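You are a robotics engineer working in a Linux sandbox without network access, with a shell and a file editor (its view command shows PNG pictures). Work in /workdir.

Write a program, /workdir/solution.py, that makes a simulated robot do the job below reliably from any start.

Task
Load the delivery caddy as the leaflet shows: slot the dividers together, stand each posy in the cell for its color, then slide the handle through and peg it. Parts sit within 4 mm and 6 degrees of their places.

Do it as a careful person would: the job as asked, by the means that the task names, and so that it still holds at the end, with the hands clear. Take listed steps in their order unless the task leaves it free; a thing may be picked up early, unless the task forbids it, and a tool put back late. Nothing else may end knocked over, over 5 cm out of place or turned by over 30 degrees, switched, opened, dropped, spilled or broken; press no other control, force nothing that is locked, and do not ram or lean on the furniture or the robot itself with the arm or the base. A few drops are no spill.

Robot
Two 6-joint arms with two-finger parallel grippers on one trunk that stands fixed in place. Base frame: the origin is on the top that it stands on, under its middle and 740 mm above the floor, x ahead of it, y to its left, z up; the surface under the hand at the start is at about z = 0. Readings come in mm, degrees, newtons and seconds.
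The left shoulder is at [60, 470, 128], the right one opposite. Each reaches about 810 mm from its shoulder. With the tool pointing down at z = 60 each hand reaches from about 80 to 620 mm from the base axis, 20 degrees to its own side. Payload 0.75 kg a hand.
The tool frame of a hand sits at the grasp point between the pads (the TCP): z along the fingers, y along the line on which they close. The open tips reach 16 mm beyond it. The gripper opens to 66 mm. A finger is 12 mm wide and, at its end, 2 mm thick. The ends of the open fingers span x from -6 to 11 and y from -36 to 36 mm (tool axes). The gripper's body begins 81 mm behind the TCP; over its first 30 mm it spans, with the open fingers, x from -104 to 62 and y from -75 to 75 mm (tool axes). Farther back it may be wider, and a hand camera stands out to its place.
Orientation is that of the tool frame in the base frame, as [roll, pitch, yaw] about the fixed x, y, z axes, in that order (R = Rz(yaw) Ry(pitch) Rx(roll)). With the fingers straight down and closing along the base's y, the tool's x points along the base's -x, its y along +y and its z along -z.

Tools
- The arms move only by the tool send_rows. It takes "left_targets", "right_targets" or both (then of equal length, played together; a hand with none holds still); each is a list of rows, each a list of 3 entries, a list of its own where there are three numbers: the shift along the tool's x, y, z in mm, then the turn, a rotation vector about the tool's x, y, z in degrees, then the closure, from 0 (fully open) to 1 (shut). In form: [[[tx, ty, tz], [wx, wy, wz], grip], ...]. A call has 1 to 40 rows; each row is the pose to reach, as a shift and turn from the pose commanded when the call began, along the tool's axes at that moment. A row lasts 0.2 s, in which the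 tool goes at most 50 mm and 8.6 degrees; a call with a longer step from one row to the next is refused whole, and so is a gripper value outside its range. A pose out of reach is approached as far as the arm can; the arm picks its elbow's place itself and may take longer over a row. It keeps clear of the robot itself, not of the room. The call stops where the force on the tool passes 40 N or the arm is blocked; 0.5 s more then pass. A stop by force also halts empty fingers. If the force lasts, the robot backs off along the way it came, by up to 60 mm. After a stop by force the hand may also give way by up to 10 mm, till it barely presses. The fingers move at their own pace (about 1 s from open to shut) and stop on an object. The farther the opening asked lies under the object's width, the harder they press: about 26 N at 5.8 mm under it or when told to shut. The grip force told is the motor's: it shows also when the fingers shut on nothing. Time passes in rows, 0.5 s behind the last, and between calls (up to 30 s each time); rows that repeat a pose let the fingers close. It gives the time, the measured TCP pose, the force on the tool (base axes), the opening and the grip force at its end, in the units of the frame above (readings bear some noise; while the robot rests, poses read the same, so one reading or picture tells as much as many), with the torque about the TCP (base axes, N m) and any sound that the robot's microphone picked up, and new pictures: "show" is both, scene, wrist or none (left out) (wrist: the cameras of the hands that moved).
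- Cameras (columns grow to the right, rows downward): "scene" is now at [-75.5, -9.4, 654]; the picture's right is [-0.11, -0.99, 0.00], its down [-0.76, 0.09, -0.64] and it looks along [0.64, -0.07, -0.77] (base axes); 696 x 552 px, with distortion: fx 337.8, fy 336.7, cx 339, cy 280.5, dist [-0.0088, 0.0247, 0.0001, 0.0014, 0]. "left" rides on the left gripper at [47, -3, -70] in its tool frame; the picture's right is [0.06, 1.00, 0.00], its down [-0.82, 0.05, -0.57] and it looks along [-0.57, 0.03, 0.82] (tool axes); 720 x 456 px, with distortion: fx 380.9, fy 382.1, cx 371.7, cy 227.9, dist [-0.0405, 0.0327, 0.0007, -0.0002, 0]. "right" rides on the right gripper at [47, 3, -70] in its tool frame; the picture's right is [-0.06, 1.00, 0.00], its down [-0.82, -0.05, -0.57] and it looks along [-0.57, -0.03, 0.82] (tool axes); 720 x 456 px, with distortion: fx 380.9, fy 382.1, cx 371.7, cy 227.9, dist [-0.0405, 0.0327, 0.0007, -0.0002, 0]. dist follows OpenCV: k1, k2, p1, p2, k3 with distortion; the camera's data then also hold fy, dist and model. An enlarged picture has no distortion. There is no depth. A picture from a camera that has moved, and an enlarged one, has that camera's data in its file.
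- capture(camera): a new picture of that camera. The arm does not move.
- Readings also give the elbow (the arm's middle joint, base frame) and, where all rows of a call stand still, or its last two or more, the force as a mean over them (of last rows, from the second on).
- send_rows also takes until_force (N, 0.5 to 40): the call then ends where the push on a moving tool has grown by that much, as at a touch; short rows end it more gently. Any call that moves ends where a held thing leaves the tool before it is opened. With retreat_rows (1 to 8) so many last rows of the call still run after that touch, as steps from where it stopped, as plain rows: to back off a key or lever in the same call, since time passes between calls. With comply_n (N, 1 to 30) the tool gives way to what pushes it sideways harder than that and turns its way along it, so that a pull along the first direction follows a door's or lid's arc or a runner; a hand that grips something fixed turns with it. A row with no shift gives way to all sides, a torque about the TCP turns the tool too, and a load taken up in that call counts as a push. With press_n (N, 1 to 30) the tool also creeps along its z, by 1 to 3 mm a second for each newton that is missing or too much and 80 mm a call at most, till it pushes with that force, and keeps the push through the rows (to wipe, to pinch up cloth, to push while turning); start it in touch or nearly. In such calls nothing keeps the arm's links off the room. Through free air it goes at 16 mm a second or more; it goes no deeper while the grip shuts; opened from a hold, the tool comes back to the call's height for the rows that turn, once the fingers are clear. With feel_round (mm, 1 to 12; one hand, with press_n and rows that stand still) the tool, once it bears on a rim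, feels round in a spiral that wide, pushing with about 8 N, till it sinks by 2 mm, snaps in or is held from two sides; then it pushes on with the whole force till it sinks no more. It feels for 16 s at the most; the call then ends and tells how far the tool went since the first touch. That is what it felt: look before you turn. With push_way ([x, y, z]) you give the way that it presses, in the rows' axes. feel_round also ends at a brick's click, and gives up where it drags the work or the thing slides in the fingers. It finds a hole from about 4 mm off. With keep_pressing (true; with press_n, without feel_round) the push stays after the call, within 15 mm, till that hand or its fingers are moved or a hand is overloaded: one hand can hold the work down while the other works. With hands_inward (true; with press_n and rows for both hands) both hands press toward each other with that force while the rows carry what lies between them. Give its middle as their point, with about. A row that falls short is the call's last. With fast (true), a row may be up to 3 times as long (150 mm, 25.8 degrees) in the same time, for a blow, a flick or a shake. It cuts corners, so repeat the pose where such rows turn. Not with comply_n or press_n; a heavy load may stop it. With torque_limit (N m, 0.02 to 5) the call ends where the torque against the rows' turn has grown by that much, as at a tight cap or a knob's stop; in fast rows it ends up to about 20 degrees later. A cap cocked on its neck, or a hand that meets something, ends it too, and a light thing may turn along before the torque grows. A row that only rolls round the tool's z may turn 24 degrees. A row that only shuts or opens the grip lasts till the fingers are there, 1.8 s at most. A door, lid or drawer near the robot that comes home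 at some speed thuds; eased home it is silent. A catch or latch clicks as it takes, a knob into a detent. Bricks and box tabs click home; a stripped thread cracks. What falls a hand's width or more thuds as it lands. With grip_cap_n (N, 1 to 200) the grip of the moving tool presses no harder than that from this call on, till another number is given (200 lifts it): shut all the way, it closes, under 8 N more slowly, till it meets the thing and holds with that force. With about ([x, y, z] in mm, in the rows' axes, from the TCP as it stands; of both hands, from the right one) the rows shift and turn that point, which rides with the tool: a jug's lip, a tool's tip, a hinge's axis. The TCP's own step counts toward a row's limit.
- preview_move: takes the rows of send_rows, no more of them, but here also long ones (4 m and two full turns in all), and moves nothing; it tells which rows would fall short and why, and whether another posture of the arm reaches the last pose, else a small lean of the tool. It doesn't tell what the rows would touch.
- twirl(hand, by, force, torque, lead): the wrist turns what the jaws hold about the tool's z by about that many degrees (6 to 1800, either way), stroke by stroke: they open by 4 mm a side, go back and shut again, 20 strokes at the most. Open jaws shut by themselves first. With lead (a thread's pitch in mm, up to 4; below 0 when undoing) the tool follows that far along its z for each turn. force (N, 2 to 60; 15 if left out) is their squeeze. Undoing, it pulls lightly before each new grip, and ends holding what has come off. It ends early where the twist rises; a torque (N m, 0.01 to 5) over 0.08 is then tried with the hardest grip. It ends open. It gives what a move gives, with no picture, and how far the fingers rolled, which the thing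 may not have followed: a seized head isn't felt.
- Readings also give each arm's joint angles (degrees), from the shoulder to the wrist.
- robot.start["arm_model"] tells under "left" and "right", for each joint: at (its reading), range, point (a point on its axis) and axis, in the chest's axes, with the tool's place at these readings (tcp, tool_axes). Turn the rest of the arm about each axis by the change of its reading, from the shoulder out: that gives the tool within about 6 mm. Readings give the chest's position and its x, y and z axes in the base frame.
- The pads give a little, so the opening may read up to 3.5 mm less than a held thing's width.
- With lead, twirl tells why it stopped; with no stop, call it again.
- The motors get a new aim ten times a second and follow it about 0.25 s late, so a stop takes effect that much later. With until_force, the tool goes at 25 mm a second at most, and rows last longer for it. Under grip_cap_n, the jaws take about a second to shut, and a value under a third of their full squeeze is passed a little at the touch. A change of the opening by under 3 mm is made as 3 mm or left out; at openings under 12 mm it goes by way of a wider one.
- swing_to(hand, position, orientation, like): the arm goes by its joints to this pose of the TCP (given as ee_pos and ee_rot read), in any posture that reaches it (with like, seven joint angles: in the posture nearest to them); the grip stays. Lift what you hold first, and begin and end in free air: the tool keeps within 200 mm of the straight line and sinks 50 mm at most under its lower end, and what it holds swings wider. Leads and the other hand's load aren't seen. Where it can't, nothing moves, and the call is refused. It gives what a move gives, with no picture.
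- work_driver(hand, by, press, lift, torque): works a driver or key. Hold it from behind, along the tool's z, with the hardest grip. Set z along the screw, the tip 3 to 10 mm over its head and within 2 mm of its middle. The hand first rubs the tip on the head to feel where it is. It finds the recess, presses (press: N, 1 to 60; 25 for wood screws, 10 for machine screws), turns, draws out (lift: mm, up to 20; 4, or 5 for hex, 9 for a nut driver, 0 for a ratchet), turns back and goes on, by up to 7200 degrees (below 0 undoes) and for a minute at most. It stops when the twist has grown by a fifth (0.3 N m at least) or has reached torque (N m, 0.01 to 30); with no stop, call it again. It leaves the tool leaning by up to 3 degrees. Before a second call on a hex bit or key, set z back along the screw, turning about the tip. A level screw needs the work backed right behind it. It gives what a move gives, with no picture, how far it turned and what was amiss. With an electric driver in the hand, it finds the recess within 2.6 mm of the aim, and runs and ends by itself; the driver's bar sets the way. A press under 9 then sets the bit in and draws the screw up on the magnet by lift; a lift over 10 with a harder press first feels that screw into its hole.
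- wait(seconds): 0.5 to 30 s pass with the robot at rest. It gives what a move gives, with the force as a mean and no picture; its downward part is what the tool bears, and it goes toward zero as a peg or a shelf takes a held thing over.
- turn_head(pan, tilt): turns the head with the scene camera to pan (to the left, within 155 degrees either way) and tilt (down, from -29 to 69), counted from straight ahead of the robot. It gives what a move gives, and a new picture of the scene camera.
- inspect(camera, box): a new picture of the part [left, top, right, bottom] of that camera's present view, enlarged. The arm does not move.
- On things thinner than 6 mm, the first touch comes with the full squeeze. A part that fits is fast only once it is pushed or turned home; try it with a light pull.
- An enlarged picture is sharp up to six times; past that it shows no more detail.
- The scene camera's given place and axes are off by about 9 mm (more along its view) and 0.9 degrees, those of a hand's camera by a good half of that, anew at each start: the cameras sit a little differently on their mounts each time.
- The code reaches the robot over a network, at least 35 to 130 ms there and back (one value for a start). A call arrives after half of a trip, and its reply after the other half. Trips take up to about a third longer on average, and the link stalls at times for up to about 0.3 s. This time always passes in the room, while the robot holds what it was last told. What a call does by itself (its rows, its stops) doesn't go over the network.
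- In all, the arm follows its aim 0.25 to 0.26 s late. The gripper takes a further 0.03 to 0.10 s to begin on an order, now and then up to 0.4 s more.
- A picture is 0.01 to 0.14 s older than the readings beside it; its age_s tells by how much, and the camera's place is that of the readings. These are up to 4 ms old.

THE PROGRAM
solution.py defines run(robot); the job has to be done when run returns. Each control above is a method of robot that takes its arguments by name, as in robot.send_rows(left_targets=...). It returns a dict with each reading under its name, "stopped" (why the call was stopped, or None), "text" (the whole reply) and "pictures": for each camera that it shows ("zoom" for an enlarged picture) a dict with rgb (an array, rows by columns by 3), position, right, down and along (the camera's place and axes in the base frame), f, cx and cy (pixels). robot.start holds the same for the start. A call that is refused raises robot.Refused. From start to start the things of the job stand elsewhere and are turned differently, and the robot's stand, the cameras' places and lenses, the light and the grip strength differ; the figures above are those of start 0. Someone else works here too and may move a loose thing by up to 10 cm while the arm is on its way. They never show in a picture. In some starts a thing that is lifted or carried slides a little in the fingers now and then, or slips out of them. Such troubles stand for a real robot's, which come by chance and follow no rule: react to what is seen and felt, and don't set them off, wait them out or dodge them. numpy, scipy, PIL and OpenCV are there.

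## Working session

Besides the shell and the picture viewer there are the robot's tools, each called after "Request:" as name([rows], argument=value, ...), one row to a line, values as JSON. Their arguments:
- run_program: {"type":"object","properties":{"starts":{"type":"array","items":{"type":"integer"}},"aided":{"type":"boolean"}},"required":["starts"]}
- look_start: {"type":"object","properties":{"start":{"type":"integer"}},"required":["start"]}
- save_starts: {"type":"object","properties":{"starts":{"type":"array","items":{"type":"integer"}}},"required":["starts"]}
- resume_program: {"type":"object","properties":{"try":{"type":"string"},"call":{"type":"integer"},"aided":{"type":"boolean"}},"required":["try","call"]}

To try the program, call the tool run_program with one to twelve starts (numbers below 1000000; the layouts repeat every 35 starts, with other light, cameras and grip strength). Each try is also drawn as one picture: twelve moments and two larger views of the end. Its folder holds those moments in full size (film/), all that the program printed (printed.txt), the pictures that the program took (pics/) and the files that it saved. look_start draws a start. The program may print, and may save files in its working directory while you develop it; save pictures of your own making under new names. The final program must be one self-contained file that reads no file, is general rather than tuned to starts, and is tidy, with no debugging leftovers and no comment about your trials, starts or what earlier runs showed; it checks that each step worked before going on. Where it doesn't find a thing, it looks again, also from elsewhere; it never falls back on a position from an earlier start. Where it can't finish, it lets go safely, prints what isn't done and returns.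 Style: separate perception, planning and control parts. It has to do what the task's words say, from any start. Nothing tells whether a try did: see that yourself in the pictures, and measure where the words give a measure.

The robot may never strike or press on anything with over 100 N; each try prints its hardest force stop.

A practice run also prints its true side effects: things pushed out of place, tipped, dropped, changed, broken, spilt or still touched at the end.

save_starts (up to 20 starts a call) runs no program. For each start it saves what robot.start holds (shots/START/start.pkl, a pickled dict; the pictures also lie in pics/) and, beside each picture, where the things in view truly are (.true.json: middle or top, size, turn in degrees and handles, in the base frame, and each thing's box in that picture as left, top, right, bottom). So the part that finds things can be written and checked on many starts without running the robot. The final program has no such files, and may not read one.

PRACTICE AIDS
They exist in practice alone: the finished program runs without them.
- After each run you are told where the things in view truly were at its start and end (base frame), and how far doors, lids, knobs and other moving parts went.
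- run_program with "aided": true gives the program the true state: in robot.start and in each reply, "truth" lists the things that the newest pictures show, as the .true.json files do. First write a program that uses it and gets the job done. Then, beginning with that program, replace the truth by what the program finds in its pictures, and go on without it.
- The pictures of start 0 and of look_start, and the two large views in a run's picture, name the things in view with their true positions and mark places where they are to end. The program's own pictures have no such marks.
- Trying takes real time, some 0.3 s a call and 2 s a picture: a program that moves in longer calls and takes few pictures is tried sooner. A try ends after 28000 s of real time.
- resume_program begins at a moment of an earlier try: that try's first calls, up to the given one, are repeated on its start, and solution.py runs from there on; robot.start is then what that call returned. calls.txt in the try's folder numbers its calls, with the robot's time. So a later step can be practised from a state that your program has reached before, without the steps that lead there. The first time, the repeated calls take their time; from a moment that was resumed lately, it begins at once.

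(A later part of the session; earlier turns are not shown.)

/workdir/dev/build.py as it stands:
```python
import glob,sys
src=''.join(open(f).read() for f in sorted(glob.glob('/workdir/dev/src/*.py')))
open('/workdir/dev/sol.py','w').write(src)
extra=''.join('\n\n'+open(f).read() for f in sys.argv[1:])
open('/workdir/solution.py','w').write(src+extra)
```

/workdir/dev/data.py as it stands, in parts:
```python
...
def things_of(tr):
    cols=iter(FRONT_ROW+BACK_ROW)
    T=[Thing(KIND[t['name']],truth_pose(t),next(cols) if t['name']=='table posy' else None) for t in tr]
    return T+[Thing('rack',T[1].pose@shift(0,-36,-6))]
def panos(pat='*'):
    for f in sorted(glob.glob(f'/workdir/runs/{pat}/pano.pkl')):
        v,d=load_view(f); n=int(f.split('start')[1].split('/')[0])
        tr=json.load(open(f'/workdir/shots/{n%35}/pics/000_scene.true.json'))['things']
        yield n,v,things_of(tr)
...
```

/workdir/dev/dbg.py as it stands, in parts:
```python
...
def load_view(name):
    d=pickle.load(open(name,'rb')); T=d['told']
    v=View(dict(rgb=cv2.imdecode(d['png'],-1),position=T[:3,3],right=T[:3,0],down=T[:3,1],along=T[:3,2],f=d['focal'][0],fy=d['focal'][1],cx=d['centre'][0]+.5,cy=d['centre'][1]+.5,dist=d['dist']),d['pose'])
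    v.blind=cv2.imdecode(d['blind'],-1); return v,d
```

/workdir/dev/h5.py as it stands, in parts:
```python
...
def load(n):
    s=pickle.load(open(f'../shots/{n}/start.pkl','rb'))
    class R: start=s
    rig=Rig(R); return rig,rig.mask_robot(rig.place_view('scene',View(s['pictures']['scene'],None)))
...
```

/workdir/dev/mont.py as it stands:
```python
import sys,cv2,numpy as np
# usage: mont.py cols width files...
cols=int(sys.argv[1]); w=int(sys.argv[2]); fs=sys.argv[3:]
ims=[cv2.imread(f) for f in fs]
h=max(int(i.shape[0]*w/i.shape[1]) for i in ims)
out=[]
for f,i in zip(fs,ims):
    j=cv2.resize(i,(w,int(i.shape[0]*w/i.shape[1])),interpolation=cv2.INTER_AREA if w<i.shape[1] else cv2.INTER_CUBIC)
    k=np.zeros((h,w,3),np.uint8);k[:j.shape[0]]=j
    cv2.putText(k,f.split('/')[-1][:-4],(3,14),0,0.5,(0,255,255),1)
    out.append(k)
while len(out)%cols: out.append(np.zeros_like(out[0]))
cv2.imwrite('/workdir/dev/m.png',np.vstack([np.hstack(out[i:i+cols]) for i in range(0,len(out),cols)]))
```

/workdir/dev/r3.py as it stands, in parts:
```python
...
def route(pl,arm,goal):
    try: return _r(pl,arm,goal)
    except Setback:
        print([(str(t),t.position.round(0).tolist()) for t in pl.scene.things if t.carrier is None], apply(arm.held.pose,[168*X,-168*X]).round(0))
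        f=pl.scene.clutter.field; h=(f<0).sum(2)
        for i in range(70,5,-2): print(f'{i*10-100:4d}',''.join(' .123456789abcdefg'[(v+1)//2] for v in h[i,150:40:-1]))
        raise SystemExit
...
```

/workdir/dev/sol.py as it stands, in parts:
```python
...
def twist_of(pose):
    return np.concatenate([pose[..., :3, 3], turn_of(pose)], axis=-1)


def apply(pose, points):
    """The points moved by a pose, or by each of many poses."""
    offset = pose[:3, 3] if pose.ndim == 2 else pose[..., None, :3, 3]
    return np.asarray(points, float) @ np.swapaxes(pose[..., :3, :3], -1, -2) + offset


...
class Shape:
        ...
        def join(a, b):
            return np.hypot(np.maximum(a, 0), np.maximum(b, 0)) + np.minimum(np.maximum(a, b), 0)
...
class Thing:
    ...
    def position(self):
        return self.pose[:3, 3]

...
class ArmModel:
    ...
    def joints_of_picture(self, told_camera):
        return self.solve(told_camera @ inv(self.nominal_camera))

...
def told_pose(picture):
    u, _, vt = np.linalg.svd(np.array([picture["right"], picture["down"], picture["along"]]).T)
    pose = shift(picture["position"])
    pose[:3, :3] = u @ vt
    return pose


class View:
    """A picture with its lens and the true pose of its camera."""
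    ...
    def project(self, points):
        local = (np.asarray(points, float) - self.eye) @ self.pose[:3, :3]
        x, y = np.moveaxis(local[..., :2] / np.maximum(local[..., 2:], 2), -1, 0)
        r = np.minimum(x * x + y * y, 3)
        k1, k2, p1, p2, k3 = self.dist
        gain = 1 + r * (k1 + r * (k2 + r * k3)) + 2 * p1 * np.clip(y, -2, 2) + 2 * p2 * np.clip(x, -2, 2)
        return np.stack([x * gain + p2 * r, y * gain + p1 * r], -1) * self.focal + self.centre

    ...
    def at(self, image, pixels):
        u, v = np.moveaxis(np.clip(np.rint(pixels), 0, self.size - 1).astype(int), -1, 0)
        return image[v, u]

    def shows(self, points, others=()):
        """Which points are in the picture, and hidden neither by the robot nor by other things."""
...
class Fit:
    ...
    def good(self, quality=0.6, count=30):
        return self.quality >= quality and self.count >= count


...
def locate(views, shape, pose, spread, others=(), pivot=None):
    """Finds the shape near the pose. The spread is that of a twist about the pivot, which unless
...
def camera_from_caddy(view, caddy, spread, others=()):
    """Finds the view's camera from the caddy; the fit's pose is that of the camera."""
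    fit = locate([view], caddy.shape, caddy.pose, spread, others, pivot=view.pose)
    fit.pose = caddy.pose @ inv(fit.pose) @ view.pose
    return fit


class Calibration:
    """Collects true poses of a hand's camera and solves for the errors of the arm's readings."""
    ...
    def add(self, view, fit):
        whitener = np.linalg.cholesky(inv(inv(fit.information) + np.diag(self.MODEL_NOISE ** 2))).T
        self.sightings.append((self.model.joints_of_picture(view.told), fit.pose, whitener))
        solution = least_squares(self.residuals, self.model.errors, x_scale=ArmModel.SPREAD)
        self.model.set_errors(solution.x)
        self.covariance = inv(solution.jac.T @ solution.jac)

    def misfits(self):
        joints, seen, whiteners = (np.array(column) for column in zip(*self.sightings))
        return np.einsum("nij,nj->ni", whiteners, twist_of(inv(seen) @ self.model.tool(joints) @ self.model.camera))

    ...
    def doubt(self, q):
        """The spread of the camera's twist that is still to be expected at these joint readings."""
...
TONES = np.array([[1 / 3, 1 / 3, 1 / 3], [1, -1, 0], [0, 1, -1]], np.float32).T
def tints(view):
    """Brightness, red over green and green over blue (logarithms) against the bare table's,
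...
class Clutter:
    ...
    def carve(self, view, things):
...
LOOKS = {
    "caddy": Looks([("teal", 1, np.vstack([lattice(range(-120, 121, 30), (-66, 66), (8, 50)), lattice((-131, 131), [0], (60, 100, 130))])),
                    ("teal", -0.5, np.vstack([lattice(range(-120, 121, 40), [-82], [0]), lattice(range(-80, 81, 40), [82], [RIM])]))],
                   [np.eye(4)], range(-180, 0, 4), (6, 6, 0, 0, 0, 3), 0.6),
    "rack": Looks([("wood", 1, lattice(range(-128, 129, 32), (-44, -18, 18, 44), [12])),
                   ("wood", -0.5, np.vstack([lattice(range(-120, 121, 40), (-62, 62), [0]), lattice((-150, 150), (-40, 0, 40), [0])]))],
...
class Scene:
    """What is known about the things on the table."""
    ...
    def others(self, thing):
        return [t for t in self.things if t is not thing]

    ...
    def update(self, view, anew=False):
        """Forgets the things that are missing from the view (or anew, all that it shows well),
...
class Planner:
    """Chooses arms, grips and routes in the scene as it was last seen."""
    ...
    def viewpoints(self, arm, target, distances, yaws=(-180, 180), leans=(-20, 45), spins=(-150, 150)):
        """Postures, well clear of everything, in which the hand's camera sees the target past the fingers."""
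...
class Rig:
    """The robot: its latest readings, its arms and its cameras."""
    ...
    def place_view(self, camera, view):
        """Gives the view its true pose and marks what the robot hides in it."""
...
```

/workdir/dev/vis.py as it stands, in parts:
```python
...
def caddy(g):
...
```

```bash
cd /workdir/runs; cut -c1-220 013_start105/out.txt | head -60; echo; grep -n -v "stage\|   find\|grip" 013_start137/out.txt | cut -c1-260
```

```text
   update 1 lost [] moved []
calib [-0.  -0.3  0.1 -1.9  0.6  0.5 -1.3 -0.7 13.9 -0.  -0.  -0.1 -6.3  2.4 -3.3  0.3  0.3  0.3] [1.2 1.5 1.2 1.  0.5 1.2 1. ]
Setback: the right hand's camera does not find the caddy.
   RECOVER False call 79
   update 2 lost [] moved []
   update 3 lost [] moved []
   update 4 lost [] moved []
Setback: the right hand's camera does not find the caddy.
   RECOVER True call 130
   update 5 lost [] moved []
   update 6 lost [] moved []
   update 7 lost [] moved []
   update 8 lost [] moved [('white posy', [242.0, -200.0, -0.0]), ('white posy', [359.0, -173.0, 0.0])]
Setback: the right hand's camera does not find the caddy.
   RECOVER False call 189
   update 9 lost [] moved []
   update 10 lost [] moved []
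   update 11 lost [] moved []
Setback: the right hand's camera does not find the caddy.
   RECOVER True call 240
   update 12 lost [] moved []
   update 13 lost [] moved []
   update 14 lost [] moved []
   update 15 lost [] moved [('white posy', [359.0, -173.0, 0.0]), ('white posy', [242.0, -200.0, -0.0])]
Setback: the right hand's camera does not find the caddy.
   RECOVER False call 298
   update 16 lost [] moved []
   update 17 lost [] moved []
   update 18 lost [] moved []
Setback: the right hand's camera does not find the caddy.
   RECOVER True call 349
   update 19 lost [] moved []
   update 20 lost [] moved []
   update 21 lost [] moved []
   update 22 lost [] moved [('white posy', [242.0, -200.0, -0.0]), ('white posy', [359.0, -173.0, 0.0])]
Setback: the right hand's camera does not find the caddy.
Giving up: too many setbacks.
Not done: the long divider, the right short divider, the middle short divider, the left short divider, the yellow posy of the back row, the pink posy of the back row, the purple posy of the back row, the white posy of th
done 408 180 584

1:   update 1 lost ['pink posy', 'yellow posy'] moved []
2:calib [-1.   0.2  0.1  1.8  0.2  1.5 -3.5 -1.5  1.9 -0.   0.1 -0.4 21.2  5.3  1.5  0.  -0.4  0.1] [0.5 1.2 0.7 1.2 0.7 1.3 0.9]
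3:calib [-0.4  0.5  0.   0.3  2.4  2.   4.1 -4.3  0.8 -0.3 -0.8  0.1 28.   6.6  1.7 -0.  -0.6  0.7] [1.  1.  2.  1.5 1.5 1.  0.9]
4:== the long divider t 144.5 real 134 call 61
5:  plan long divider [486. 304.   7.] 0.7 Pick left lean 15 at -21 (0.1s) call 61
8:  plan long divider [486. 302.  55.] 0.3 Insert left  (0.0s) call 70
18:   seat the long divider True [ 0.  -0.6 -0.3]
19:== the right short divider t 184.8 real 184 call 101
20:  plan short divider [410. 271.   7.] 4.4 Pick left lean 30 at -30 (0.3s) call 101
21:  plan short divider [560. 265.   7.] 4.7 Pick left lean 30 at -42 (0.2s) call 101
22:  plan short divider [483. 232.   7.] 4.6 Pick left lean 30 at -30 (0.3s) call 101
25:  plan short divider [411. 268.  56.] 3.8 HandOver left  (0.1s) call 109
29:  plan short divider [242.  -1. 261.] 0.5 Insert right  (0.0s) call 123
40:   seat the right short divider True [-0.7 -1.   0. ]
41:== the middle short divider t 245.6 real 256 call 145
42:  plan short divider [560. 265.   7.] 1.9 Pick left lean 30 at -26 (0.0s) call 145
43:  plan short divider [483. 232.   7.] 0.5 Pick left lean 15 at -24 (0.0s) call 145
46:  plan short divider [485. 229.  56.] 0.1 Insert left  (0.0s) call 154
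57:   seat the middle short divider True [-0.1  0.6 -0.2]
58:== the left short divider t 281.9 real 294 call 176
59:  plan short divider [560. 265.   7.] 1.8 Pick left lean 30 at -26 (0.1s) call 176
62:  plan short divider [560. 264.  56.] 0.3 Insert left  (0.0s) call 184
73:   seat the left short divider True [0.6 0.8 0.1]
74:== the yellow posy of the back row t 319.2 real 334 call 206
75:  plan yellow posy [ 100. -219.   -0.] 0.2 Pick right lean 45 at 4 (0.2s) call 206
78:  plan yellow posy [ 101. -218.   49.] 0.2 Insert right  (0.0s) call 215
86:   seat the yellow posy of the back row True [ 1.1 -0.1  0.6]
87:== the pink posy of the back row t 352.5 real 374 call 234
88:  plan pink posy [ 465. -277.   -0.] 1.2 Pick right lean 0 at 1 (0.1s) call 234
91:  plan pink posy [ 465. -275.   50.] 0.3 Insert right  (0.1s) call 242
99:   seat the pink posy of the back row True [-0.5  1.3  0.8]
100:== the purple posy of the back row t 388.2 real 413 call 262
101:  plan purple posy [ 348. -267.    0.] 1.1 Pick right lean 45 at -4 (0.1s) call 262
102:  plan purple posy [ 625. -378.    0.] 1.0 Pick right lean 45 at -2 (0.1s) call 262
105:  plan purple posy [ 621. -377.   48.] 0.8 Insert right  (0.0s) call 273
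113:   seat the purple posy of the back row True [-1.1 -1.6  1. ]
114:== the white posy of the back row t 424.3 real 449 call 291
115:  plan white posy [135. -84.   0.] 1.1 Pick right lean 0 at -1 (0.6s) call 291
116:  plan white posy [ 489. -171.   -0.] 3.1 Pick right lean 0 at -2 (1.9s) call 291
119:  plan white posy [135. -83.  49.] 0.1 Insert right  (0.0s) call 299
127:   seat the white posy of the back row True [ 0.2 -1.3  1. ]
128:== the pink posy of the front row t 461.9 real 493 call 323
129:   update 2 lost ['yellow posy'] moved [('pink posy', [453.0, -346.0, 25.0])]
130:  plan pink posy [ 453. -346.   25.] 3.4 Pick right lean 65 at -6 (0.1s) call 331
131:   NOT FOUND pink posy [(0.39, 125), (0.41, 130)] call 335 o 36 
132:Setback: the pink posy is not where it was expected.
133:   RECOVER False call 335
134:   update 3 lost ['yellow posy'] moved []
135:   update 4 lost ['yellow posy'] moved []
136:   update 5 lost ['yellow posy'] moved []
137:== the pink posy of the front row t 495.6 real 543 call 343
138:  plan pink posy [ 453. -346.   25.] 3.4 Pick right lean 65 at -6 (0.1s) call 343
139:   NOT FOUND pink posy [(0.39, 124), (0.39, 124)] call 345 o 37 
140:Setback: the pink posy is not where it was expected.
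141:   RECOVER True call 345
142:   update 6 lost ['yellow posy'] moved []
143:   update 7 lost ['yellow posy'] moved []
144:   update 8 lost ['yellow posy'] moved []
145:   update 9 lost ['pink posy', 'yellow posy'] moved []
146:== the pink posy of the front row t 515.3 real 585 call 361
147:   update 10 lost ['pink posy', 'yellow posy'] moved []
148:   update 11 lost ['yellow posy'] moved [('pink posy', [472.0, -358.0, 0.0])]
149:  plan pink posy [ 472. -358.    0.] 1.1 Pick right lean 45 at -4 (0.1s) call 369
152:  plan pink posy [ 472. -357.   49.] 1.5 Insert right  (0.0s) call 378
160:   seat the pink posy of the front row True [ 0.7 -1.7  1.1]
161:== the white posy of the front row t 595.0 real 661 call 398
162:  plan white posy [ 488. -171.    0.] 0.6 Pick right lean 55 at -2 (0.2s) call 398
165:  plan white posy [ 490. -172.   50.] 0.6 Insert right  (0.0s) call 406
173:   seat the white posy of the front row True [-0.  -0.5  1.1]
174:== the yellow posy of the front row t 629.5 real 697 call 426
175:   update 12 lost ['yellow posy'] moved []
176:   update 13 lost ['yellow posy'] moved []
177:   update 14 lost ['yellow posy'] moved []
178:   update 15 lost ['purple posy', 'yellow posy'] moved []
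179:   update 16 lost ['purple posy', 'yellow posy'] moved []
180:   update 17 lost ['yellow posy'] moved [('purple posy', [347.0, -268.0, 0.0])]
181:   update 18 lost ['yellow posy'] moved []
182:   update 19 lost ['yellow posy'] moved []
183:   update 20 lost ['yellow posy'] moved []
184:   update 21 lost ['yellow posy'] moved []
185:   update 22 lost ['yellow posy'] moved []
186:Setback: a part is nowhere to be seen.
187:   RECOVER False call 460
188:   update 23 lost ['yellow posy'] moved []
189:   update 24 lost ['yellow posy'] moved []
190:   update 25 lost ['yellow posy'] moved []
191:== the yellow posy of the front row t 748.4 real 811 call 468
192:   update 26 lost ['yellow posy'] moved []
193:   update 27 lost ['yellow posy'] moved []
194:   update 28 lost ['yellow posy'] moved []
195:   update 29 lost ['purple posy', 'yellow posy'] moved []
196:   update 30 lost ['purple posy', 'yellow posy'] moved []
197:   update 31 lost ['yellow posy'] moved [('purple posy', [347.0, -268.0, -0.0])]
198:   update 32 lost ['yellow posy'] moved []
199:   update 33 lost ['yellow posy'] moved []
200:   update 34 lost ['yellow posy'] moved []
201:   update 35 lost ['yellow posy'] moved []
202:   update 36 lost ['yellow posy'] moved []
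203:Setback: a part is nowhere to be seen.
204:   RECOVER True call 501
205:   update 37 lost ['yellow posy'] moved []
206:   update 38 lost ['yellow posy'] moved []
207:   update 39 lost ['yellow posy'] moved []
208:   update 40 lost ['yellow posy'] moved []
209:== the yellow posy of the front row t 886.2 real 941 call 516
210:   update 41 lost ['yellow posy'] moved []
211:   update 42 lost ['yellow posy'] moved []
212:   update 43 lost ['yellow posy'] moved []
213:   update 44 lost ['purple posy', 'yellow posy'] moved []
214:   update 45 lost ['purple posy', 'yellow posy'] moved []
215:   update 46 lost ['yellow posy'] moved [('purple posy', [347.0, -268.0, 0.0])]
216:   update 47 lost ['yellow posy'] moved []
217:   update 48 lost ['yellow posy'] moved []
218:   update 49 lost ['yellow posy'] moved []
219:   update 50 lost ['yellow posy'] moved []
220:   update 51 lost ['yellow posy'] moved []
221:Setback: a part is nowhere to be seen.
222:   RECOVER False call 548
223:   update 52 lost ['yellow posy'] moved []
224:   update 53 lost ['yellow posy'] moved []
225:   update 54 lost ['yellow posy'] moved []
226:== the yellow posy of the front row t 1003.0 real 1051 call 556
227:   update 55 lost ['yellow posy'] moved []
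228:   update 56 lost ['yellow posy'] moved []
229:   update 57 lost ['yellow posy'] moved []
230:   update 58 lost ['purple posy', 'yellow posy'] moved []
231:   update 59 lost ['purple posy', 'yellow posy'] moved []
232:   update 60 lost ['yellow posy'] moved [('purple posy', [347.0, -267.0, 0.0])]
233:   update 61 lost ['yellow posy'] moved []
234:   update 62 lost ['yellow posy'] moved []
235:   update 63 lost ['yellow posy'] moved []
236:   update 64 lost ['yellow posy'] moved []
237:   update 65 lost ['yellow posy'] moved []
238:Setback: a part is nowhere to be seen.
239:   RECOVER True call 589
240:   update 66 lost ['yellow posy'] moved []
241:   update 67 lost ['yellow posy'] moved []
242:   update 68 lost ['yellow posy'] moved []
243:   update 69 lost ['yellow posy'] moved []
244:== the yellow posy of the front row t 1138.0 real 1192 call 604
245:   update 70 lost ['yellow posy'] moved []
246:   update 71 lost ['yellow posy'] moved []
247:   update 72 lost ['yellow posy'] moved []
248:   update 73 lost ['purple posy', 'yellow posy'] moved []
249:   update 74 lost ['purple posy', 'yellow posy'] moved []
250:   update 75 lost ['yellow posy'] moved [('purple posy', [347.0, -267.0, 0.0])]
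251:   update 76 lost ['yellow posy'] moved []
252:   update 77 lost ['yellow posy'] moved []
253:   update 78 lost ['yellow posy'] moved []
254:   update 79 lost ['yellow posy'] moved []
255:   update 80 lost ['yellow posy'] moved []
256:Setback: a part is nowhere to be seen.
257:   RECOVER False call 636
258:   update 81 lost ['yellow posy'] moved []
259:   update 82 lost ['yellow posy'] moved []
260:   update 83 lost ['yellow posy'] moved []
261:== the yellow posy of the front row t 1255.9 real 1300 call 644
262:   update 84 lost ['yellow posy'] moved []
263:   update 85 lost ['yellow posy'] moved []
264:   update 86 lost ['yellow posy'] moved []
265:   update 87 lost ['purple posy', 'yellow posy'] moved []
266:   update 88 lost ['purple posy', 'yellow posy'] moved []
267:   update 89 lost ['yellow posy'] moved [('purple posy', [347.0, -267.0, 0.0])]
268:   update 90 lost ['yellow posy'] moved []
269:   update 91 lost ['yellow posy'] moved []
270:   update 92 lost ['yellow posy'] moved []
271:   update 93 lost ['yellow posy'] moved []
272:   update 94 lost ['yellow posy'] moved []
273:Setback: a part is nowhere to be seen.
274:   RECOVER True call 677
275:   update 95 lost ['yellow posy'] moved []
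276:   update 96 lost ['yellow posy'] moved []
277:   update 97 lost ['yellow posy'] moved []
278:   update 98 lost ['yellow posy'] moved []
279:== the yellow posy of the front row t 1391.1 real 1422 call 692
280:   update 99 lost ['yellow posy'] moved []
281:   update 100 lost ['yellow posy'] moved []
282:   update 101 lost ['yellow posy'] moved []
283:   update 102 lost ['purple posy', 'yellow posy'] moved []
284:   update 103 lost ['purple posy', 'yellow posy'] moved []
285:   update 104 lost ['yellow posy'] moved [('purple posy', [347.0, -267.0, 0.0])]
286:   update 105 lost ['yellow posy'] moved []
287:   update 106 lost ['yellow posy'] moved []
288:   update 107 lost ['yellow posy'] moved []
289:   update 108 lost ['yellow posy'] moved []
290:   update 109 lost ['yellow posy'] moved []
291:Setback: a part is nowhere to be seen.
292:Giving up: too many setbacks.
293:Not done: the yellow posy of the front row, the purple posy of the front row, the handle, the left peg, the right peg
294:done 725 370 1522
```

```bash
cd /workdir/runs && ls 013_start105/pics | head -60 | grep png | tr '\n' ' '; cd /workdir; python3 dev/mont.py 4 400 $(ls runs/013_start105/pics/*right.png | head -12); cat dev/data.py dev/p3.py; cd dev; python3 build.py dbg.py; python3 - <<'E'
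from data import *
v,d=load_view('/workdir/runs/013_start137/pano.pkl'); cv2.imwrite('a.png',v.rgb[...,::-1]); print(v.size)
E
```

```text
000_left.png 000_right.png 000_scene.png 006_scene.png 007_zoom.png 008_zoom.png 009_zoom.png 010_zoom.png 011_zoom.png 012_zoom.png 013_zoom.png 017_left.png 021_left.png 026_left.png 030_left.png 034_left.png 038_left.png 042_left.png 045_zoom.png 049_right.png 053_right.png 057_right.png 061_right.png 064_right.png 068_right.png 071_right.png 075_right.png 078_right.png 082_right.png 085_right.png import sys; sys.path.insert(0,'/workdir')
from solution import *
import glob,json,os
def things_of(tr):
    cols=iter(FRONT_ROW+BACK_ROW)
    T=[Thing(KIND[t['name']],truth_pose(t),next(cols) if t['name']=='table posy' else None) for t in tr]
    return T+[Thing('rack',T[1].pose@shift(0,-36,-6))]
def panos(pat='*'):
    for f in sorted(glob.glob(f'/workdir/runs/{pat}/pano.pkl')):
        v,d=load_view(f); n=int(f.split('start')[1].split('/')[0])
        tr=json.load(open(f'/workdir/shots/{n%35}/pics/000_scene.true.json'))['things']
        yield n,v,things_of(tr)
def shots(ns=range(35)):
    for n in ns:
        s=pickle.load(open(f'/workdir/shots/{n}/start.pkl','rb'))
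        class R: start=s
        rig=Rig(R); v=rig.mask_robot(rig.place_view('scene',View(s['pictures']['scene'],None)))
        yield n,v,things_of(json.load(open(f'/workdir/shots/{n}/pics/000_scene.true.json'))['things'])
from data import *
class R:
    def held(s): return []
for n,v,T in (panos(sys.argv[1]) if len(sys.argv)>1 else shots()):
    v.pose=camera_from_caddy(v,T[0],[6,6,12,1,1,1]).pose
    t0=time.time(); sc=Scene(R()); sc.update(v); out=[]; worst=0
    for th in sc.kit:
        if th.pose is None: out.append(f'MISS {th}'); continue
        d=min([norm(t.position-th.position) for t in T if str(t)==str(th)] or [0])
        if d>4: out.append(f'{th} off {d:.0f}')
        else: worst=max(worst,d)
    print(n,f'{worst:.1f}',out,f'{time.time()-t0:.1f}s')
    if len(sys.argv)>2:
        c=Clutter(v,sc.things); im=cv2.applyColorMap(cv2.resize(c.heights[::-1,::-1]*8,None,fx=4,fy=4,interpolation=0),cv2.COLORMAP_TURBO)
        for t in sc.things:
            p=(t.corners-c.LOW)[:,:2]/10+.5; cv2.polylines(im,[cv2.convexHull(np.int32(np.c_[160-p[:,1],100-p[:,0]]*4))],True,(255,255,255))
        cv2.imwrite(f'/tmp/h{n}.png',im)
[1651  958]
```

View /workdir/dev/m.png

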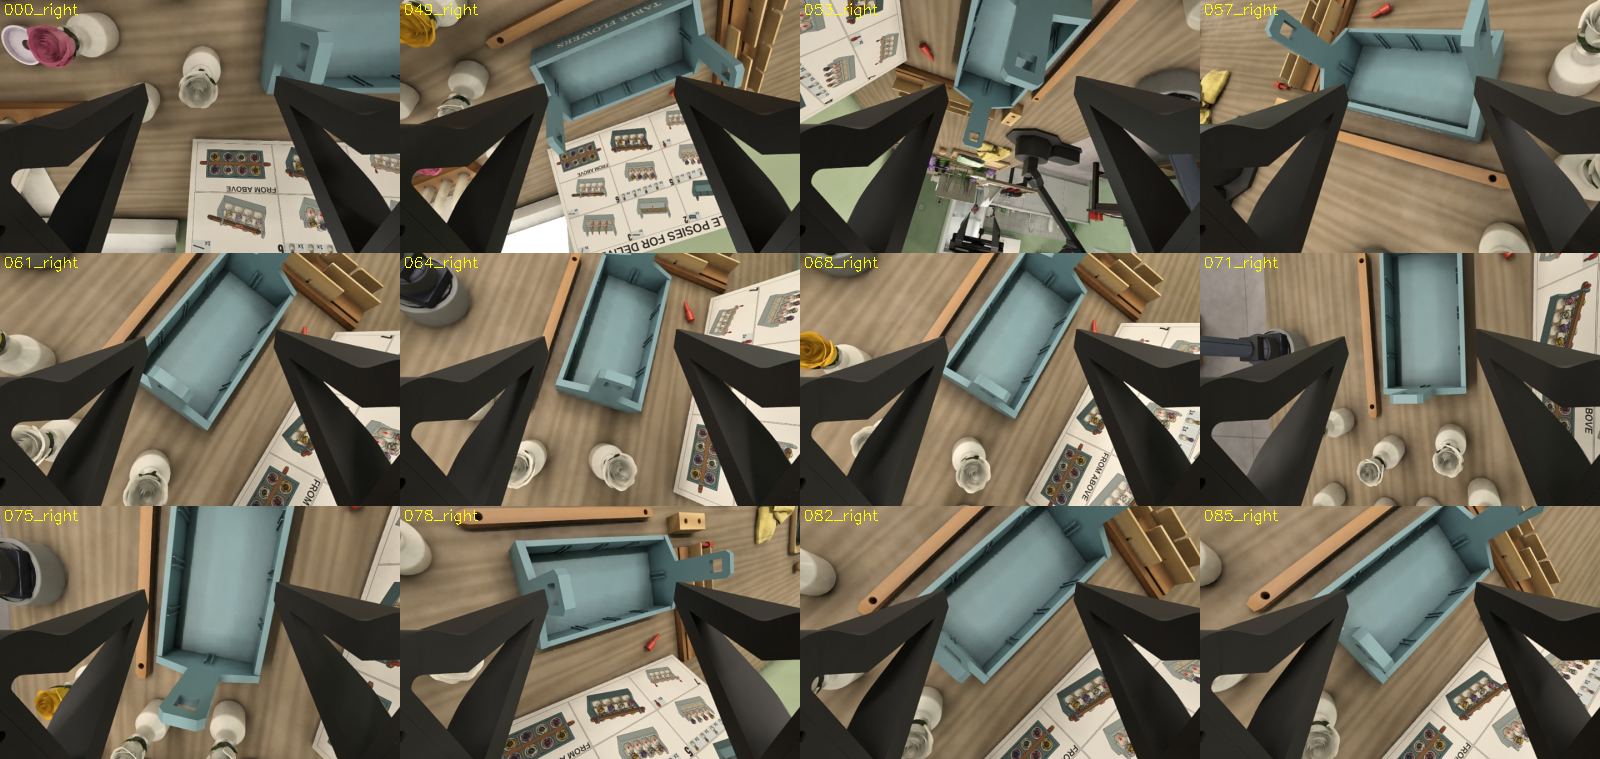

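View /workdir/dev/a.png

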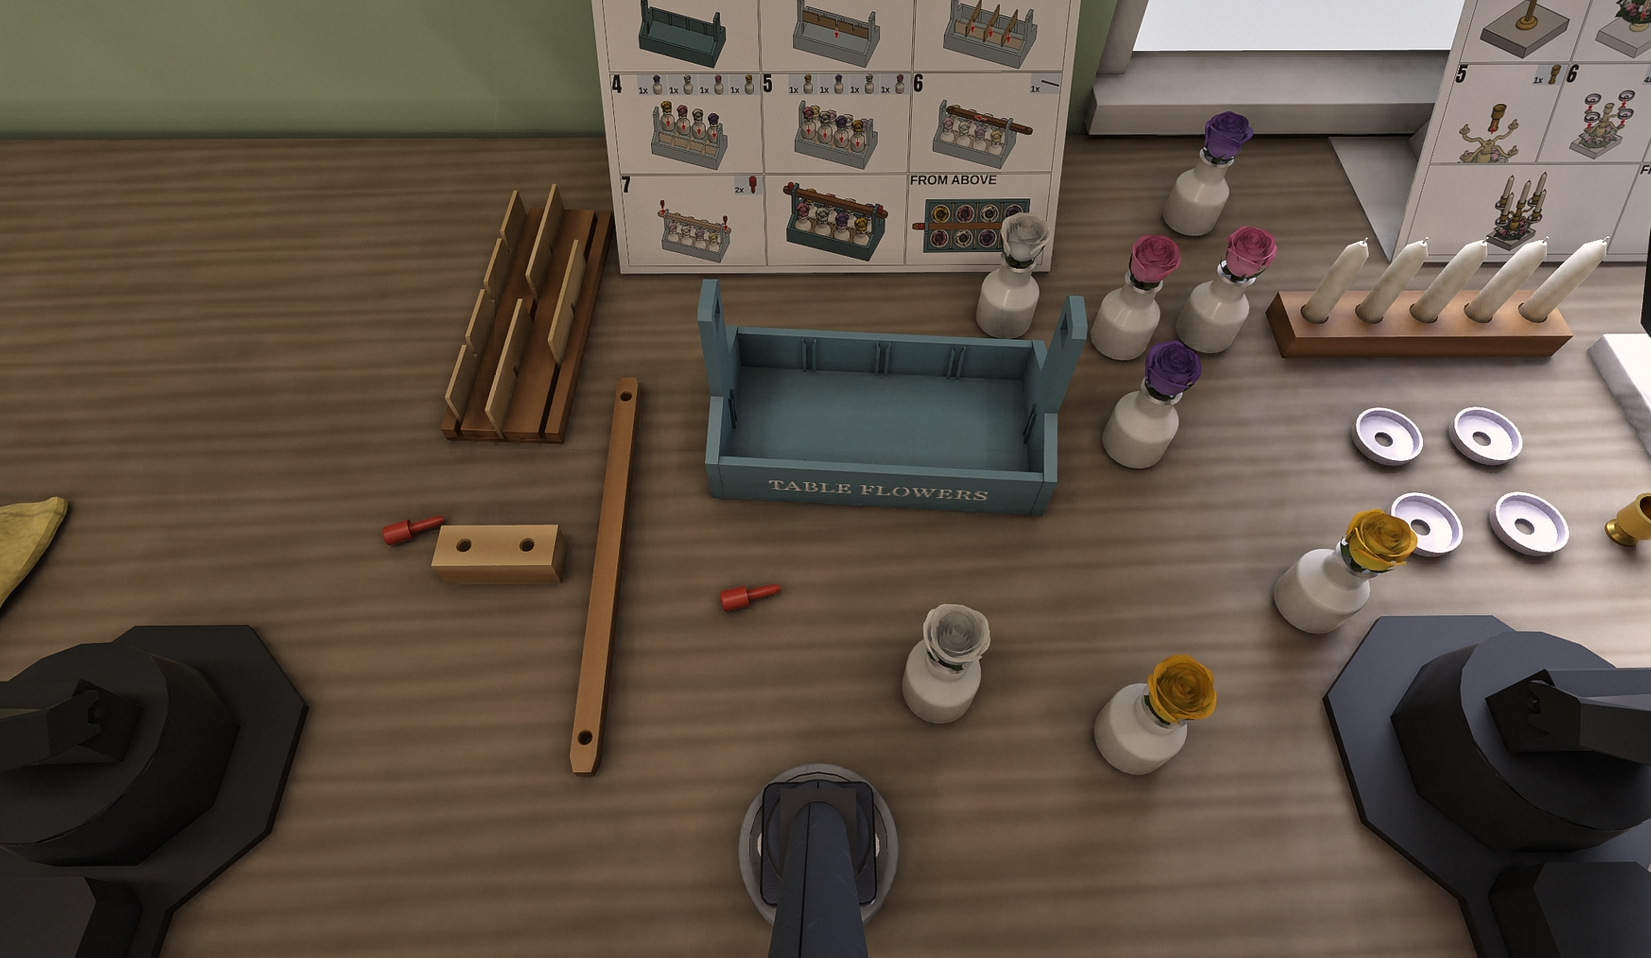

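```bash
cd /workdir/dev && cat > c2.py <<'E'
from data import *
from PIL import Image
def pic(f):
    d=json.load(open(f.replace('.png','.json'))); d['rgb']=np.array(Image.open(f).convert('RGB')); return d
run=sys.argv[1]; hand=sys.argv[2]
v,d=load_view(f'/workdir/runs/{run}/pano.pkl'); T=things_of(d['truth'])
n=int(run.split('start')[1])
fs=sorted(glob.glob(f'/workdir/runs/{run}/pics/*_{hand}.png'))
print(json.load(open(fs[1].replace('.png','.json'))))
for f in fs[1:9]:
    p=pic(f); w=View(p,told_pose(p)); w.blind[int(w.size[1]*.36):,:int(w.size[0]*.36)]=1; w.blind[int(w.size[1]*.33):,int(w.size[0]*.69):]=1
    for sp in ((9,9,9,3,3,3),(15,15,15,5,5,5)):
        fit=camera_from_caddy(w,T[0],sp,T[1:]); print(f[-14:],round(fit.quality,2),fit.count,twist_of(inv(w.told)@fit.pose).round(1),end=' | ')
    print()
E
python3 c2.py 013_start105 right; python3 c2.py 013_start105 left; sed -n 44,82p ../runs/013_start105/calls.txt | cut -c1-60 | grep -c capture
cat > p5.py <<'E'
from data import *
for n,v,T in panos(sys.argv[1]):
    v.pose=camera_from_caddy(v,T[0],[12,12,16,1.5,1.5,1.5]).pose
    t=tints(v); raw=v.log@TONES; print('==',n)
    for th in T:
        if th.kind=='posy':
            o=[]
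            for c,w,p in LOOKS['posy'].marks[:2]:
                P=apply(th.pose,p); P=P[v.shows(P,[x for x in T if x is not th])]
                if len(P): o+=[np.median(v.at(t,v.project(P)),0),np.median(v.at(raw,v.project(P)),0)]
            f=locate([v],th.shape,th.pose,LOOKS['posy'].spread,[x for x in T if x is not th])
            print(f'{th.colour:7}',th.position[:2],*o,round(f.merit,2))
E
python3 p5.py '013_start137'
```

```text
{'position': [97.8, 36.8, 350.3], 'right': [0.3245, 0.9088, 0.2623], 'down': [0.5615, -0.4082, 0.7198], 'along': [0.7612, -0.0862, -0.6427], 'f': 380.9, 'cx': 371.7, 'cy': 227.9, 'fy': 382.1, 'dist': [-0.0405, 0.0327, 0.0007, -0.0002, 0], 'model': 'radial', 'age_s': 0.034}
/049_right.png 0.91 943 [-8.9 21.5 -7.1  2.1 -1.7 -3.7] | /049_right.png 0.91 942 [-9.  21.6 -7.1  2.2 -1.7 -3.7] | 
/053_right.png 0.89 783 [ -8.6   3.1 -21.   -1.5   3.1   0.5] | /053_right.png 0.89 782 [ -8.7   3.1 -21.   -1.5   3.1   0.5] | 
/057_right.png 0.83 788 [ 13.   -7.5 -18.7   0.2   2.5   1.9] | /057_right.png 0.86 816 [ 13.1  -7.5 -18.7   0.2   2.4   1.9] | 
/061_right.png 0.74 584 [  6.9  11.  -21.4   2.2  -2.1  -3.1] | /061_right.png 0.91 722 [  1.5  18.2 -21.5   3.   -1.4  -3.1] | 
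/064_right.png 0.92 844 [  4.9  15.1 -19.5   2.   -2.2  -3. ] | /064_right.png 0.92 846 [  4.9  15.1 -19.6   2.   -2.2  -3. ] | 
/068_right.png 0.9 804 [  1.9  18.  -19.3   2.4  -1.8  -3.2] | /068_right.png 0.9 803 [  1.9  18.  -19.3   2.4  -1.8  -3.2] | 
/071_right.png 0.95 730 [  5.8  15.6 -17.3  -0.6  -1.9  -3.9] | /071_right.png 0.95 730 [  5.8  15.6 -17.3  -0.6  -1.9  -3.9] | 
/075_right.png 0.92 638 [  4.7  17.6 -16.1  -0.4  -2.   -3.9] | /075_right.png 0.92 639 [  4.8  17.6 -16.1  -0.4  -2.   -3.9] | 
{'position': [290.5, 377.3, 273.1], 'right': [0.6621, 0.4725, -0.5817], 'down': [0.7007, -0.1149, 0.7041], 'along': [0.2658, -0.8737, -0.4072], 'f': 380.9, 'cx': 371.7, 'cy': 227.9, 'fy': 382.1, 'dist': [-0.0405, 0.0327, 0.0007, -0.0002, 0], 'model': 'radial', 'age_s': 0.038}
s/017_left.png 0.91 798 [-0.6 -3.8 14.5  2.   1.   0.3] | s/017_left.png 0.91 797 [-0.6 -3.8 14.5  2.   1.   0.3] | 
s/021_left.png 0.93 653 [-4.6 -4.2 11.2  0.6 -1.2 -0.7] | s/021_left.png 0.93 653 [-4.6 -4.2 11.2  0.6 -1.2 -0.7] | 
s/026_left.png 0.92 602 [-1.2 -1.8 20.8 -2.3 -0.3 -0.4] | s/026_left.png 0.92 602 [-1.2 -1.8 20.9 -2.3 -0.3 -0.4] | 
s/030_left.png 0.86 654 [-2.7  1.4 16.3 -1.6  1.  -0.3] | s/030_left.png 0.85 653 [-2.7  1.4 16.3 -1.6  1.  -0.3] | 
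s/034_left.png 0.89 745 [ 1.6 -3.2 11.7  1.4  0.6  0.3] | s/034_left.png 0.89 746 [ 1.5 -3.2 11.7  1.4  0.6  0.3] | 
s/038_left.png 0.93 828 [-1.7  1.9 18.5 -1.4 -0.   0.5] | s/038_left.png 0.93 827 [-1.7  1.9 18.5 -1.4 -0.   0.5] | 
s/042_left.png 0.85 578 [-2.3 -2.  11.2  1.3 -0.8 -1.1] | s/042_left.png 0.85 578 [-2.3 -2.  11.2  1.3 -0.8 -1.1] | 
s/104_left.png 0.91 868 [-2.9 -3.9 14.3  2.2  0.2 -0.5] | s/104_left.png 0.91 866 [-2.8 -3.9 14.4  2.2  0.2 -0.5] | 
12
== 137
pink    [ 447. -364.] [ 0.17 -0.03 -0.02] [4.87 0.1  0.11] [-0.21  0.49 -0.34] [ 4.48  0.62 -0.21] 0.87
white   [112. -88.] [ 0.32 -0.09 -0.1 ] [4.82 0.1  0.12] [-0.05 -0.09 -0.09] [4.46 0.09 0.13] 0.85
purple  [ 598. -385.] [ 0.3  -0.04 -0.04] [4.85 0.11 0.11] [-0.37  0.17 -0.64] [ 4.14  0.32 -0.49] 0.8
yellow  [  76. -222.] [ 0.28 -0.06 -0.06] [4.89 0.1  0.11] [-0.67  0.23  0.96] [3.99 0.38 1.11] 0.82
yellow  [ 176. -379.] [-0.03 -0.02  0.01] [4.84 0.1  0.11] [-0.71  0.21  0.98] [4.24 0.32 1.06] 0.85
pink    [ 439. -282.] [ 0.29 -0.06 -0.05] [4.86 0.1  0.11] [-0.31  0.58 -0.36] [ 4.26  0.73 -0.2 ] 0.85
white   [ 465. -178.] [ 0.43 -0.08 -0.09] [4.89 0.1  0.11] [ 0.28 -0.09 -0.09] [4.71 0.08 0.11] 0.82
purple  [ 323. -273.] [ 0.23 -0.05 -0.04] [4.88 0.1  0.11] [-0.66  0.2  -0.63] [ 4.01  0.34 -0.48] 0.87
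```

```bash
cd /workdir/dev && cat > c3.py <<'E'
from data import *
from PIL import Image
def pic(f):
    d=json.load(open(f.replace('.png','.json'))); d['rgb']=np.array(Image.open(f).convert('RGB')); return d
run=sys.argv[1]; hand=sys.argv[2]
v,d=load_view(f'/workdir/runs/{run}/pano.pkl'); n=int(run.split('start')[1])
class R: start=pickle.load(open(f'/workdir/shots/{n%35}/start.pkl','rb'))
rig=Rig(R); sc=Scene(rig); sc.update(v); sc.clutter.carve(v,sc.things); pl=Planner(rig,sc); arm=rig.arms[hand]
print(sc.caddy.position,[len(pl.viewpoints(a,sc.caddy.position+50*Z,(240,400))) for a in rig.arms.values()])
h=(sc.clutter.field<0).sum(2)
for i in range(70,5,-3): print(f'{i*10-100:4d}',''.join(' .123456789abcdefg'[(v+1)//2] for v in h[i,150:20:-2]))
cal=Calibration(arm.model)
for f in sorted(glob.glob(f'/workdir/runs/{run}/pics/*_{hand}.png'))[1:10]:
    w=rig.place_view(hand,View(pic(f),None)); w.blind[int(w.size[1]*.36):,:int(w.size[0]*.36)]=1; w.blind[int(w.size[1]*.33):,int(w.size[0]*.69):]=1
    q=arm.model.joints_of_picture(w.told); db=cal.doubt(q[None])[0]
    fit=camera_from_caddy(w,sc.caddy,np.clip(1.5*db,(2,2,2,.6,.6,.6),(9,9,9,3,3,3)),sc.others(sc.caddy)); print(f[-13:],q.round(0),db.round(1),round(fit.quality,2),fit.count,twist_of(inv(w.pose)@fit.pose).round(1))
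    if fit.good(.7,250): cal.add(w,fit)
print(arm.model.errors.round(1),norm(cal.misfits(),axis=1))
E
python3 c3.py 013_start105 right; sed -n 46,80p ../runs/013_start105/calls.txt | cut -c1-70 | tr '\n' ';'; grep -h calib ../runs/*/out.txt | cut -c1-125
```

```text
[312.92  50.98   0.  ] [161, 80]
 600                        3eeeeeeeeeeeeeeeeeeeeee               eeee
 570                        1eeeeeeeeeeeeeeeeeeeee4              eeeee
 540                      .. 5eeeeeeeeeeeeeeeeeeee1            1eeeeee
 510                      .1 3eeeeeeeeeeeeeeeeeee7            2eeeeeee
 480                                                    11 114eeeeeeee
 450                                                    .  25eeeeeeeee
 420                                                       7eeeeeeeee3
 390                                                                  
 360                                                       .  .   .   
 330                                                      2  21..21.  
 300                                                       112        
 270                                                       111.   ..  
 240                                                      3. 21. 21.  
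 210                                                                  
 180                                                                  
 150                                                                  
 120                                                                  
  90                                                                  
  60                                                                  
  30                                                                  
   0                                                                  
 -30                                                                  
049_right.png [ 85.  28.  38. -17. 102.  98.] [17.1 14.5 16.3  2.7  2.7  2.5] 0.91 943 [ -7.   18.  -10.3   2.3  -1.2  -4.1]
053_right.png [ 38.  -3.  98.  27.  64. -83.] [7.8 5.9 7.9 1.8 1.7 1.4] 0.89 783 [-4.2 -4.9 -4.6 -0.   0.5 -0.3]
057_right.png [ 84. -10. 118. -56.  41. -75.] [3.9 3.3 1.3 0.6 0.7 0.4] 0.86 820 [-2.4  9.3  3.1  0.   0.6  0.1]
061_right.png [41. 10. 86. 43. 70. 81.] [0.9 0.8 0.4 0.1 0.1 0.1] 0.91 722 [ 0.1  0.1  0.2  0.  -0.1 -0.1]
064_right.png [ 42.  -9. 102.  41.  58.  97.] [0.5 0.4 0.3 0.1 0.1 0.1] 0.92 845 [ 0.2 -0.  -0.5  0.1  0.  -0. ]
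068_right.png [44.  2. 87. 36. 69. 90.] [0.3 0.3 0.2 0.1 0.1 0. ] 0.9 803 [ 0.2 -0.4 -0.1 -0.   0.  -0. ]
071_right.png [ 45.  20.  55.  29.  85. 143.] [0.4 0.3 0.3 0.1 0.1 0. ] 0.95 729 [0.3 0.3 1.  0.  0.  0. ]
075_right.png [ 54.  33.  47.  21.  86. 138.] [0.3 0.3 0.4 0.  0.1 0. ] 0.92 639 [ 0.  -0.1  0.3 -0.1  0.   0. ]
078_right.png [39. 12. 78. 39. 83. 39.] [0.3 0.3 0.2 0.1 0.  0. ] 0.94 922 [-0.3  0.3  0.2  0.  -0.   0. ]
[ -0.1  -0.1  -0.7   2.    3.5  -1.7  -1.7   6.5 -14.4   0.3   0.1  -0.7   9.8   0.8  -1.    0.2   0.5   0.4] [1.39 1.21 1.13 1.16 1.42 1.35 1.32 0.87 1.11]
46 108.1 s send_rows;47 108.8 s send_rows;48 108.9 s capture;49 111.1 s send_rows;50 111.9 s send_rows;51 111.9 s capture;52 114.2 s send_rows;53 114.9 s send_rows;54 115.0 s capture;55 117.8 s send_rows;56 118.5 s send_rows;57 118.6 s capture;58 120.8 s send_rows;59 121.5 s send_rows;60 121.6 s capture;61 125.5 s send_rows;62 126.3 s send_rows;63 126.3 s capture;64 128.9 s send_rows;65 129.7 s send_rows;66 129.7 s capture;67 131.8 s send_rows;68 132.5 s send_rows;69 132.6 s capture;70 134.8 s send_rows;71 135.6 s send_rows;72 135.8 s capture;73 138.7 s send_rows;74 139.4 s send_rows;75 139.5 s capture;76 141.8 s send_rows;77 142.6 s send_rows;78 142.6 s capture;79 147.8 s send_rows;80 147.9 s inspect;calib [-0.1  0.3  0.2  1.8  0.2  1.4  1.4  2.9  5.9 -0.3 -0.  -0.9  4.9 -0.9  1.8 -0.  -0.4 -0.1] [0.5 0.9 0.6 0.5 0.7 0.5 0.
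    self.persist(self.calibrate, arm)
  File "solution.py", line 1695, in calibrate
calib [ 0.4  0.  -0.1  0.8 -1.   1.1 -4.   0.3 -1.1 -0.1 -0.1 -0.2 -9.6 -3.8 -0.4  0.  -0.  -0. ] [1.1 0.6 0.5 0.8 0.6 0.4 0.
    self.persist(self.calibrate, arm)
  File "solution.py", line 1695, in calibrate
calib [  0.6  -0.8  -0.3   1.    1.4   2.3   0.3   1.3   2.1  -0.4   0.6  -0.8 -12.5  -9.3  -3.7  -0.2   0.9  -0. ] [0.4 1.5 
    self.persist(self.calibrate, arm)
  File "solution.py", line 1695, in calibrate
calib [-0.5 -0.1 -0.1  2.7 -0.7  1.5 -3.9  1.9 -1.3  0.1  0.7  0.1 -2.5  9.8  1.1 -0.2  0.2  0.6] [0.6 1.2 0.8 1.1 0.6 0.7 0.
    self.persist(self.calibrate, arm)
  File "solution.py", line 1695, in calibrate
calib [-0.  -0.3  0.1 -1.9  0.6  0.5 -1.3 -0.7 13.9 -0.  -0.  -0.1 -6.3  2.4 -3.3  0.3  0.3  0.3] [1.2 1.5 1.2 1.  0.5 1.2 1.
calib [ -0.2  -0.   -0.1   0.8  -1.    1.4   0.1  -3.5 -13.   -0.3   0.8  -0.2  -2.    2.2  -0.6   0.1  -0.    0.4] [0.5 0.9 
calib [ 0.2 -0.2 -0.1 -0.8  0.5  2.1  3.3 -4.3 -1.6  0.1  0.1  0.8  1.3  2.1 -1.9 -0.1  0.3  0.4] [0.9 0.6 0.5 1.3 0.5 1.2 0.
calib [-0.1 -0.7 -0.5  1.   1.5  2.9 -0.1 -2.7  3.2  0.1  0.7 -1.1  7.5  3.  -3.4 -0.2  0.9 -0.4] [0.8 1.6 1.2 1.1 0.5 0.7 0.
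calib [-0.6 -0.2 -0.3  2.9 -0.7 -1.5 -0.3  3.8 -0.2  0.5  0.  -0.8  1.7 -2.1 -0.2  0.2  0.3 -0.8] [1.2 1.  0.6 1.  1.4 0.7 1.
calib [-1.   0.2  0.1  1.8  0.2  1.5 -3.5 -1.5  1.9 -0.   0.1 -0.4 21.2  5.3  1.5  0.  -0.4  0.1] [0.5 1.2 0.7 1.2 0.7 1.3 0.
calib [-0.4  0.5  0.   0.3  2.4  2.   4.1 -4.3  0.8 -0.3 -0.8  0.1 28.   6.6  1.7 -0.  -0.6  0.7] [1.  1.  2.  1.5 1.5 1.  0.
```

Request:
save_starts(starts=[1015,1016,1017,1018,1019,1020,1021,1022,1023,1024,1025,1026,1027,1028,1029,1030,1031,1032,1033,1034])

```text
shots/1015: start.pkl, pics/000_scene.true.json, pics/000_right.true.json, pics/000_left.true.json
shots/1016: start.pkl, pics/000_scene.true.json, pics/000_right.true.json, pics/000_left.true.json
shots/1017: start.pkl, pics/000_scene.true.json, pics/000_right.true.json, pics/000_left.true.json
shots/1018: start.pkl, pics/000_scene.true.json, pics/000_right.true.json, pics/000_left.true.json
shots/1019: start.pkl, pics/000_scene.true.json, pics/000_right.true.json, pics/000_left.true.json
shots/1020: start.pkl, pics/000_scene.true.json, pics/000_right.true.json, pics/000_left.true.json
shots/1021: start.pkl, pics/000_scene.true.json, pics/000_right.true.json, pics/000_left.true.json
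shots/1022: start.pkl, pics/000_scene.true.json, pics/000_right.true.json, pics/000_left.true.json
shots/1023: start.pkl, pics/000_scene.true.json, pics/000_right.true.json, pics/000_left.true.json
shots/1024: start.pkl, pics/000_scene.true.json, pics/000_right.true.json, pics/000_left.true.json
shots/1025: start.pkl, pics/000_scene.true.json, pics/000_right.true.json, pics/000_left.true.json
shots/1026: start.pkl, pics/000_scene.true.json, pics/000_right.true.json, pics/000_left.true.json
shots/1027: start.pkl, pics/000_scene.true.json, pics/000_right.true.json, pics/000_left.true.json
shots/1028: start.pkl, pics/000_scene.true.json, pics/000_right.true.json, pics/000_left.true.json
shots/1029: start.pkl, pics/000_scene.true.json, pics/000_right.true.json, pics/000_left.true.json
shots/1030: start.pkl, pics/000_scene.true.json, pics/000_right.true.json, pics/000_left.true.json
shots/1031: start.pkl, pics/000_scene.true.json, pics/000_right.true.json, pics/000_left.true.json
shots/1032: start.pkl, pics/000_scene.true.json, pics/000_right.true.json, pics/000_left.true.json
shots/1033: start.pkl, pics/000_scene.true.json, pics/000_right.true.json, pics/000_left.true.json
shots/1034: start.pkl, pics/000_scene.true.json, pics/000_right.true.json, pics/000_left.true.json
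```

Request:
save_starts(starts=[1035,1036,1037,1038,1039,1040,1041,1042,1043,1044,1045,1046,1047,1048,1049])

```text
shots/1035: start.pkl, pics/000_scene.true.json, pics/000_right.true.json, pics/000_left.true.json
shots/1036: start.pkl, pics/000_scene.true.json, pics/000_right.true.json, pics/000_left.true.json
shots/1037: start.pkl, pics/000_scene.true.json, pics/000_right.true.json, pics/000_left.true.json
shots/1038: start.pkl, pics/000_scene.true.json, pics/000_right.true.json, pics/000_left.true.json
shots/1039: start.pkl, pics/000_scene.true.json, pics/000_right.true.json, pics/000_left.true.json
shots/1040: start.pkl, pics/000_scene.true.json, pics/000_right.true.json, pics/000_left.true.json
shots/1041: start.pkl, pics/000_scene.true.json, pics/000_right.true.json, pics/000_left.true.json
shots/1042: start.pkl, pics/000_scene.true.json, pics/000_right.true.json, pics/000_left.true.json
shots/1043: start.pkl, pics/000_scene.true.json, pics/000_right.true.json, pics/000_left.true.json
shots/1044: start.pkl, pics/000_scene.true.json, pics/000_right.true.json, pics/000_left.true.json
shots/1045: start.pkl, pics/000_scene.true.json, pics/000_right.true.json, pics/000_left.true.json
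shots/1046: start.pkl, pics/000_scene.true.json, pics/000_right.true.json, pics/000_left.true.json
shots/1047: start.pkl, pics/000_scene.true.json, pics/000_right.true.json, pics/000_left.true.json
shots/1048: start.pkl, pics/000_scene.true.json, pics/000_right.true.json, pics/000_left.true.json
shots/1049: start.pkl, pics/000_scene.true.json, pics/000_right.true.json, pics/000_left.true.json
```

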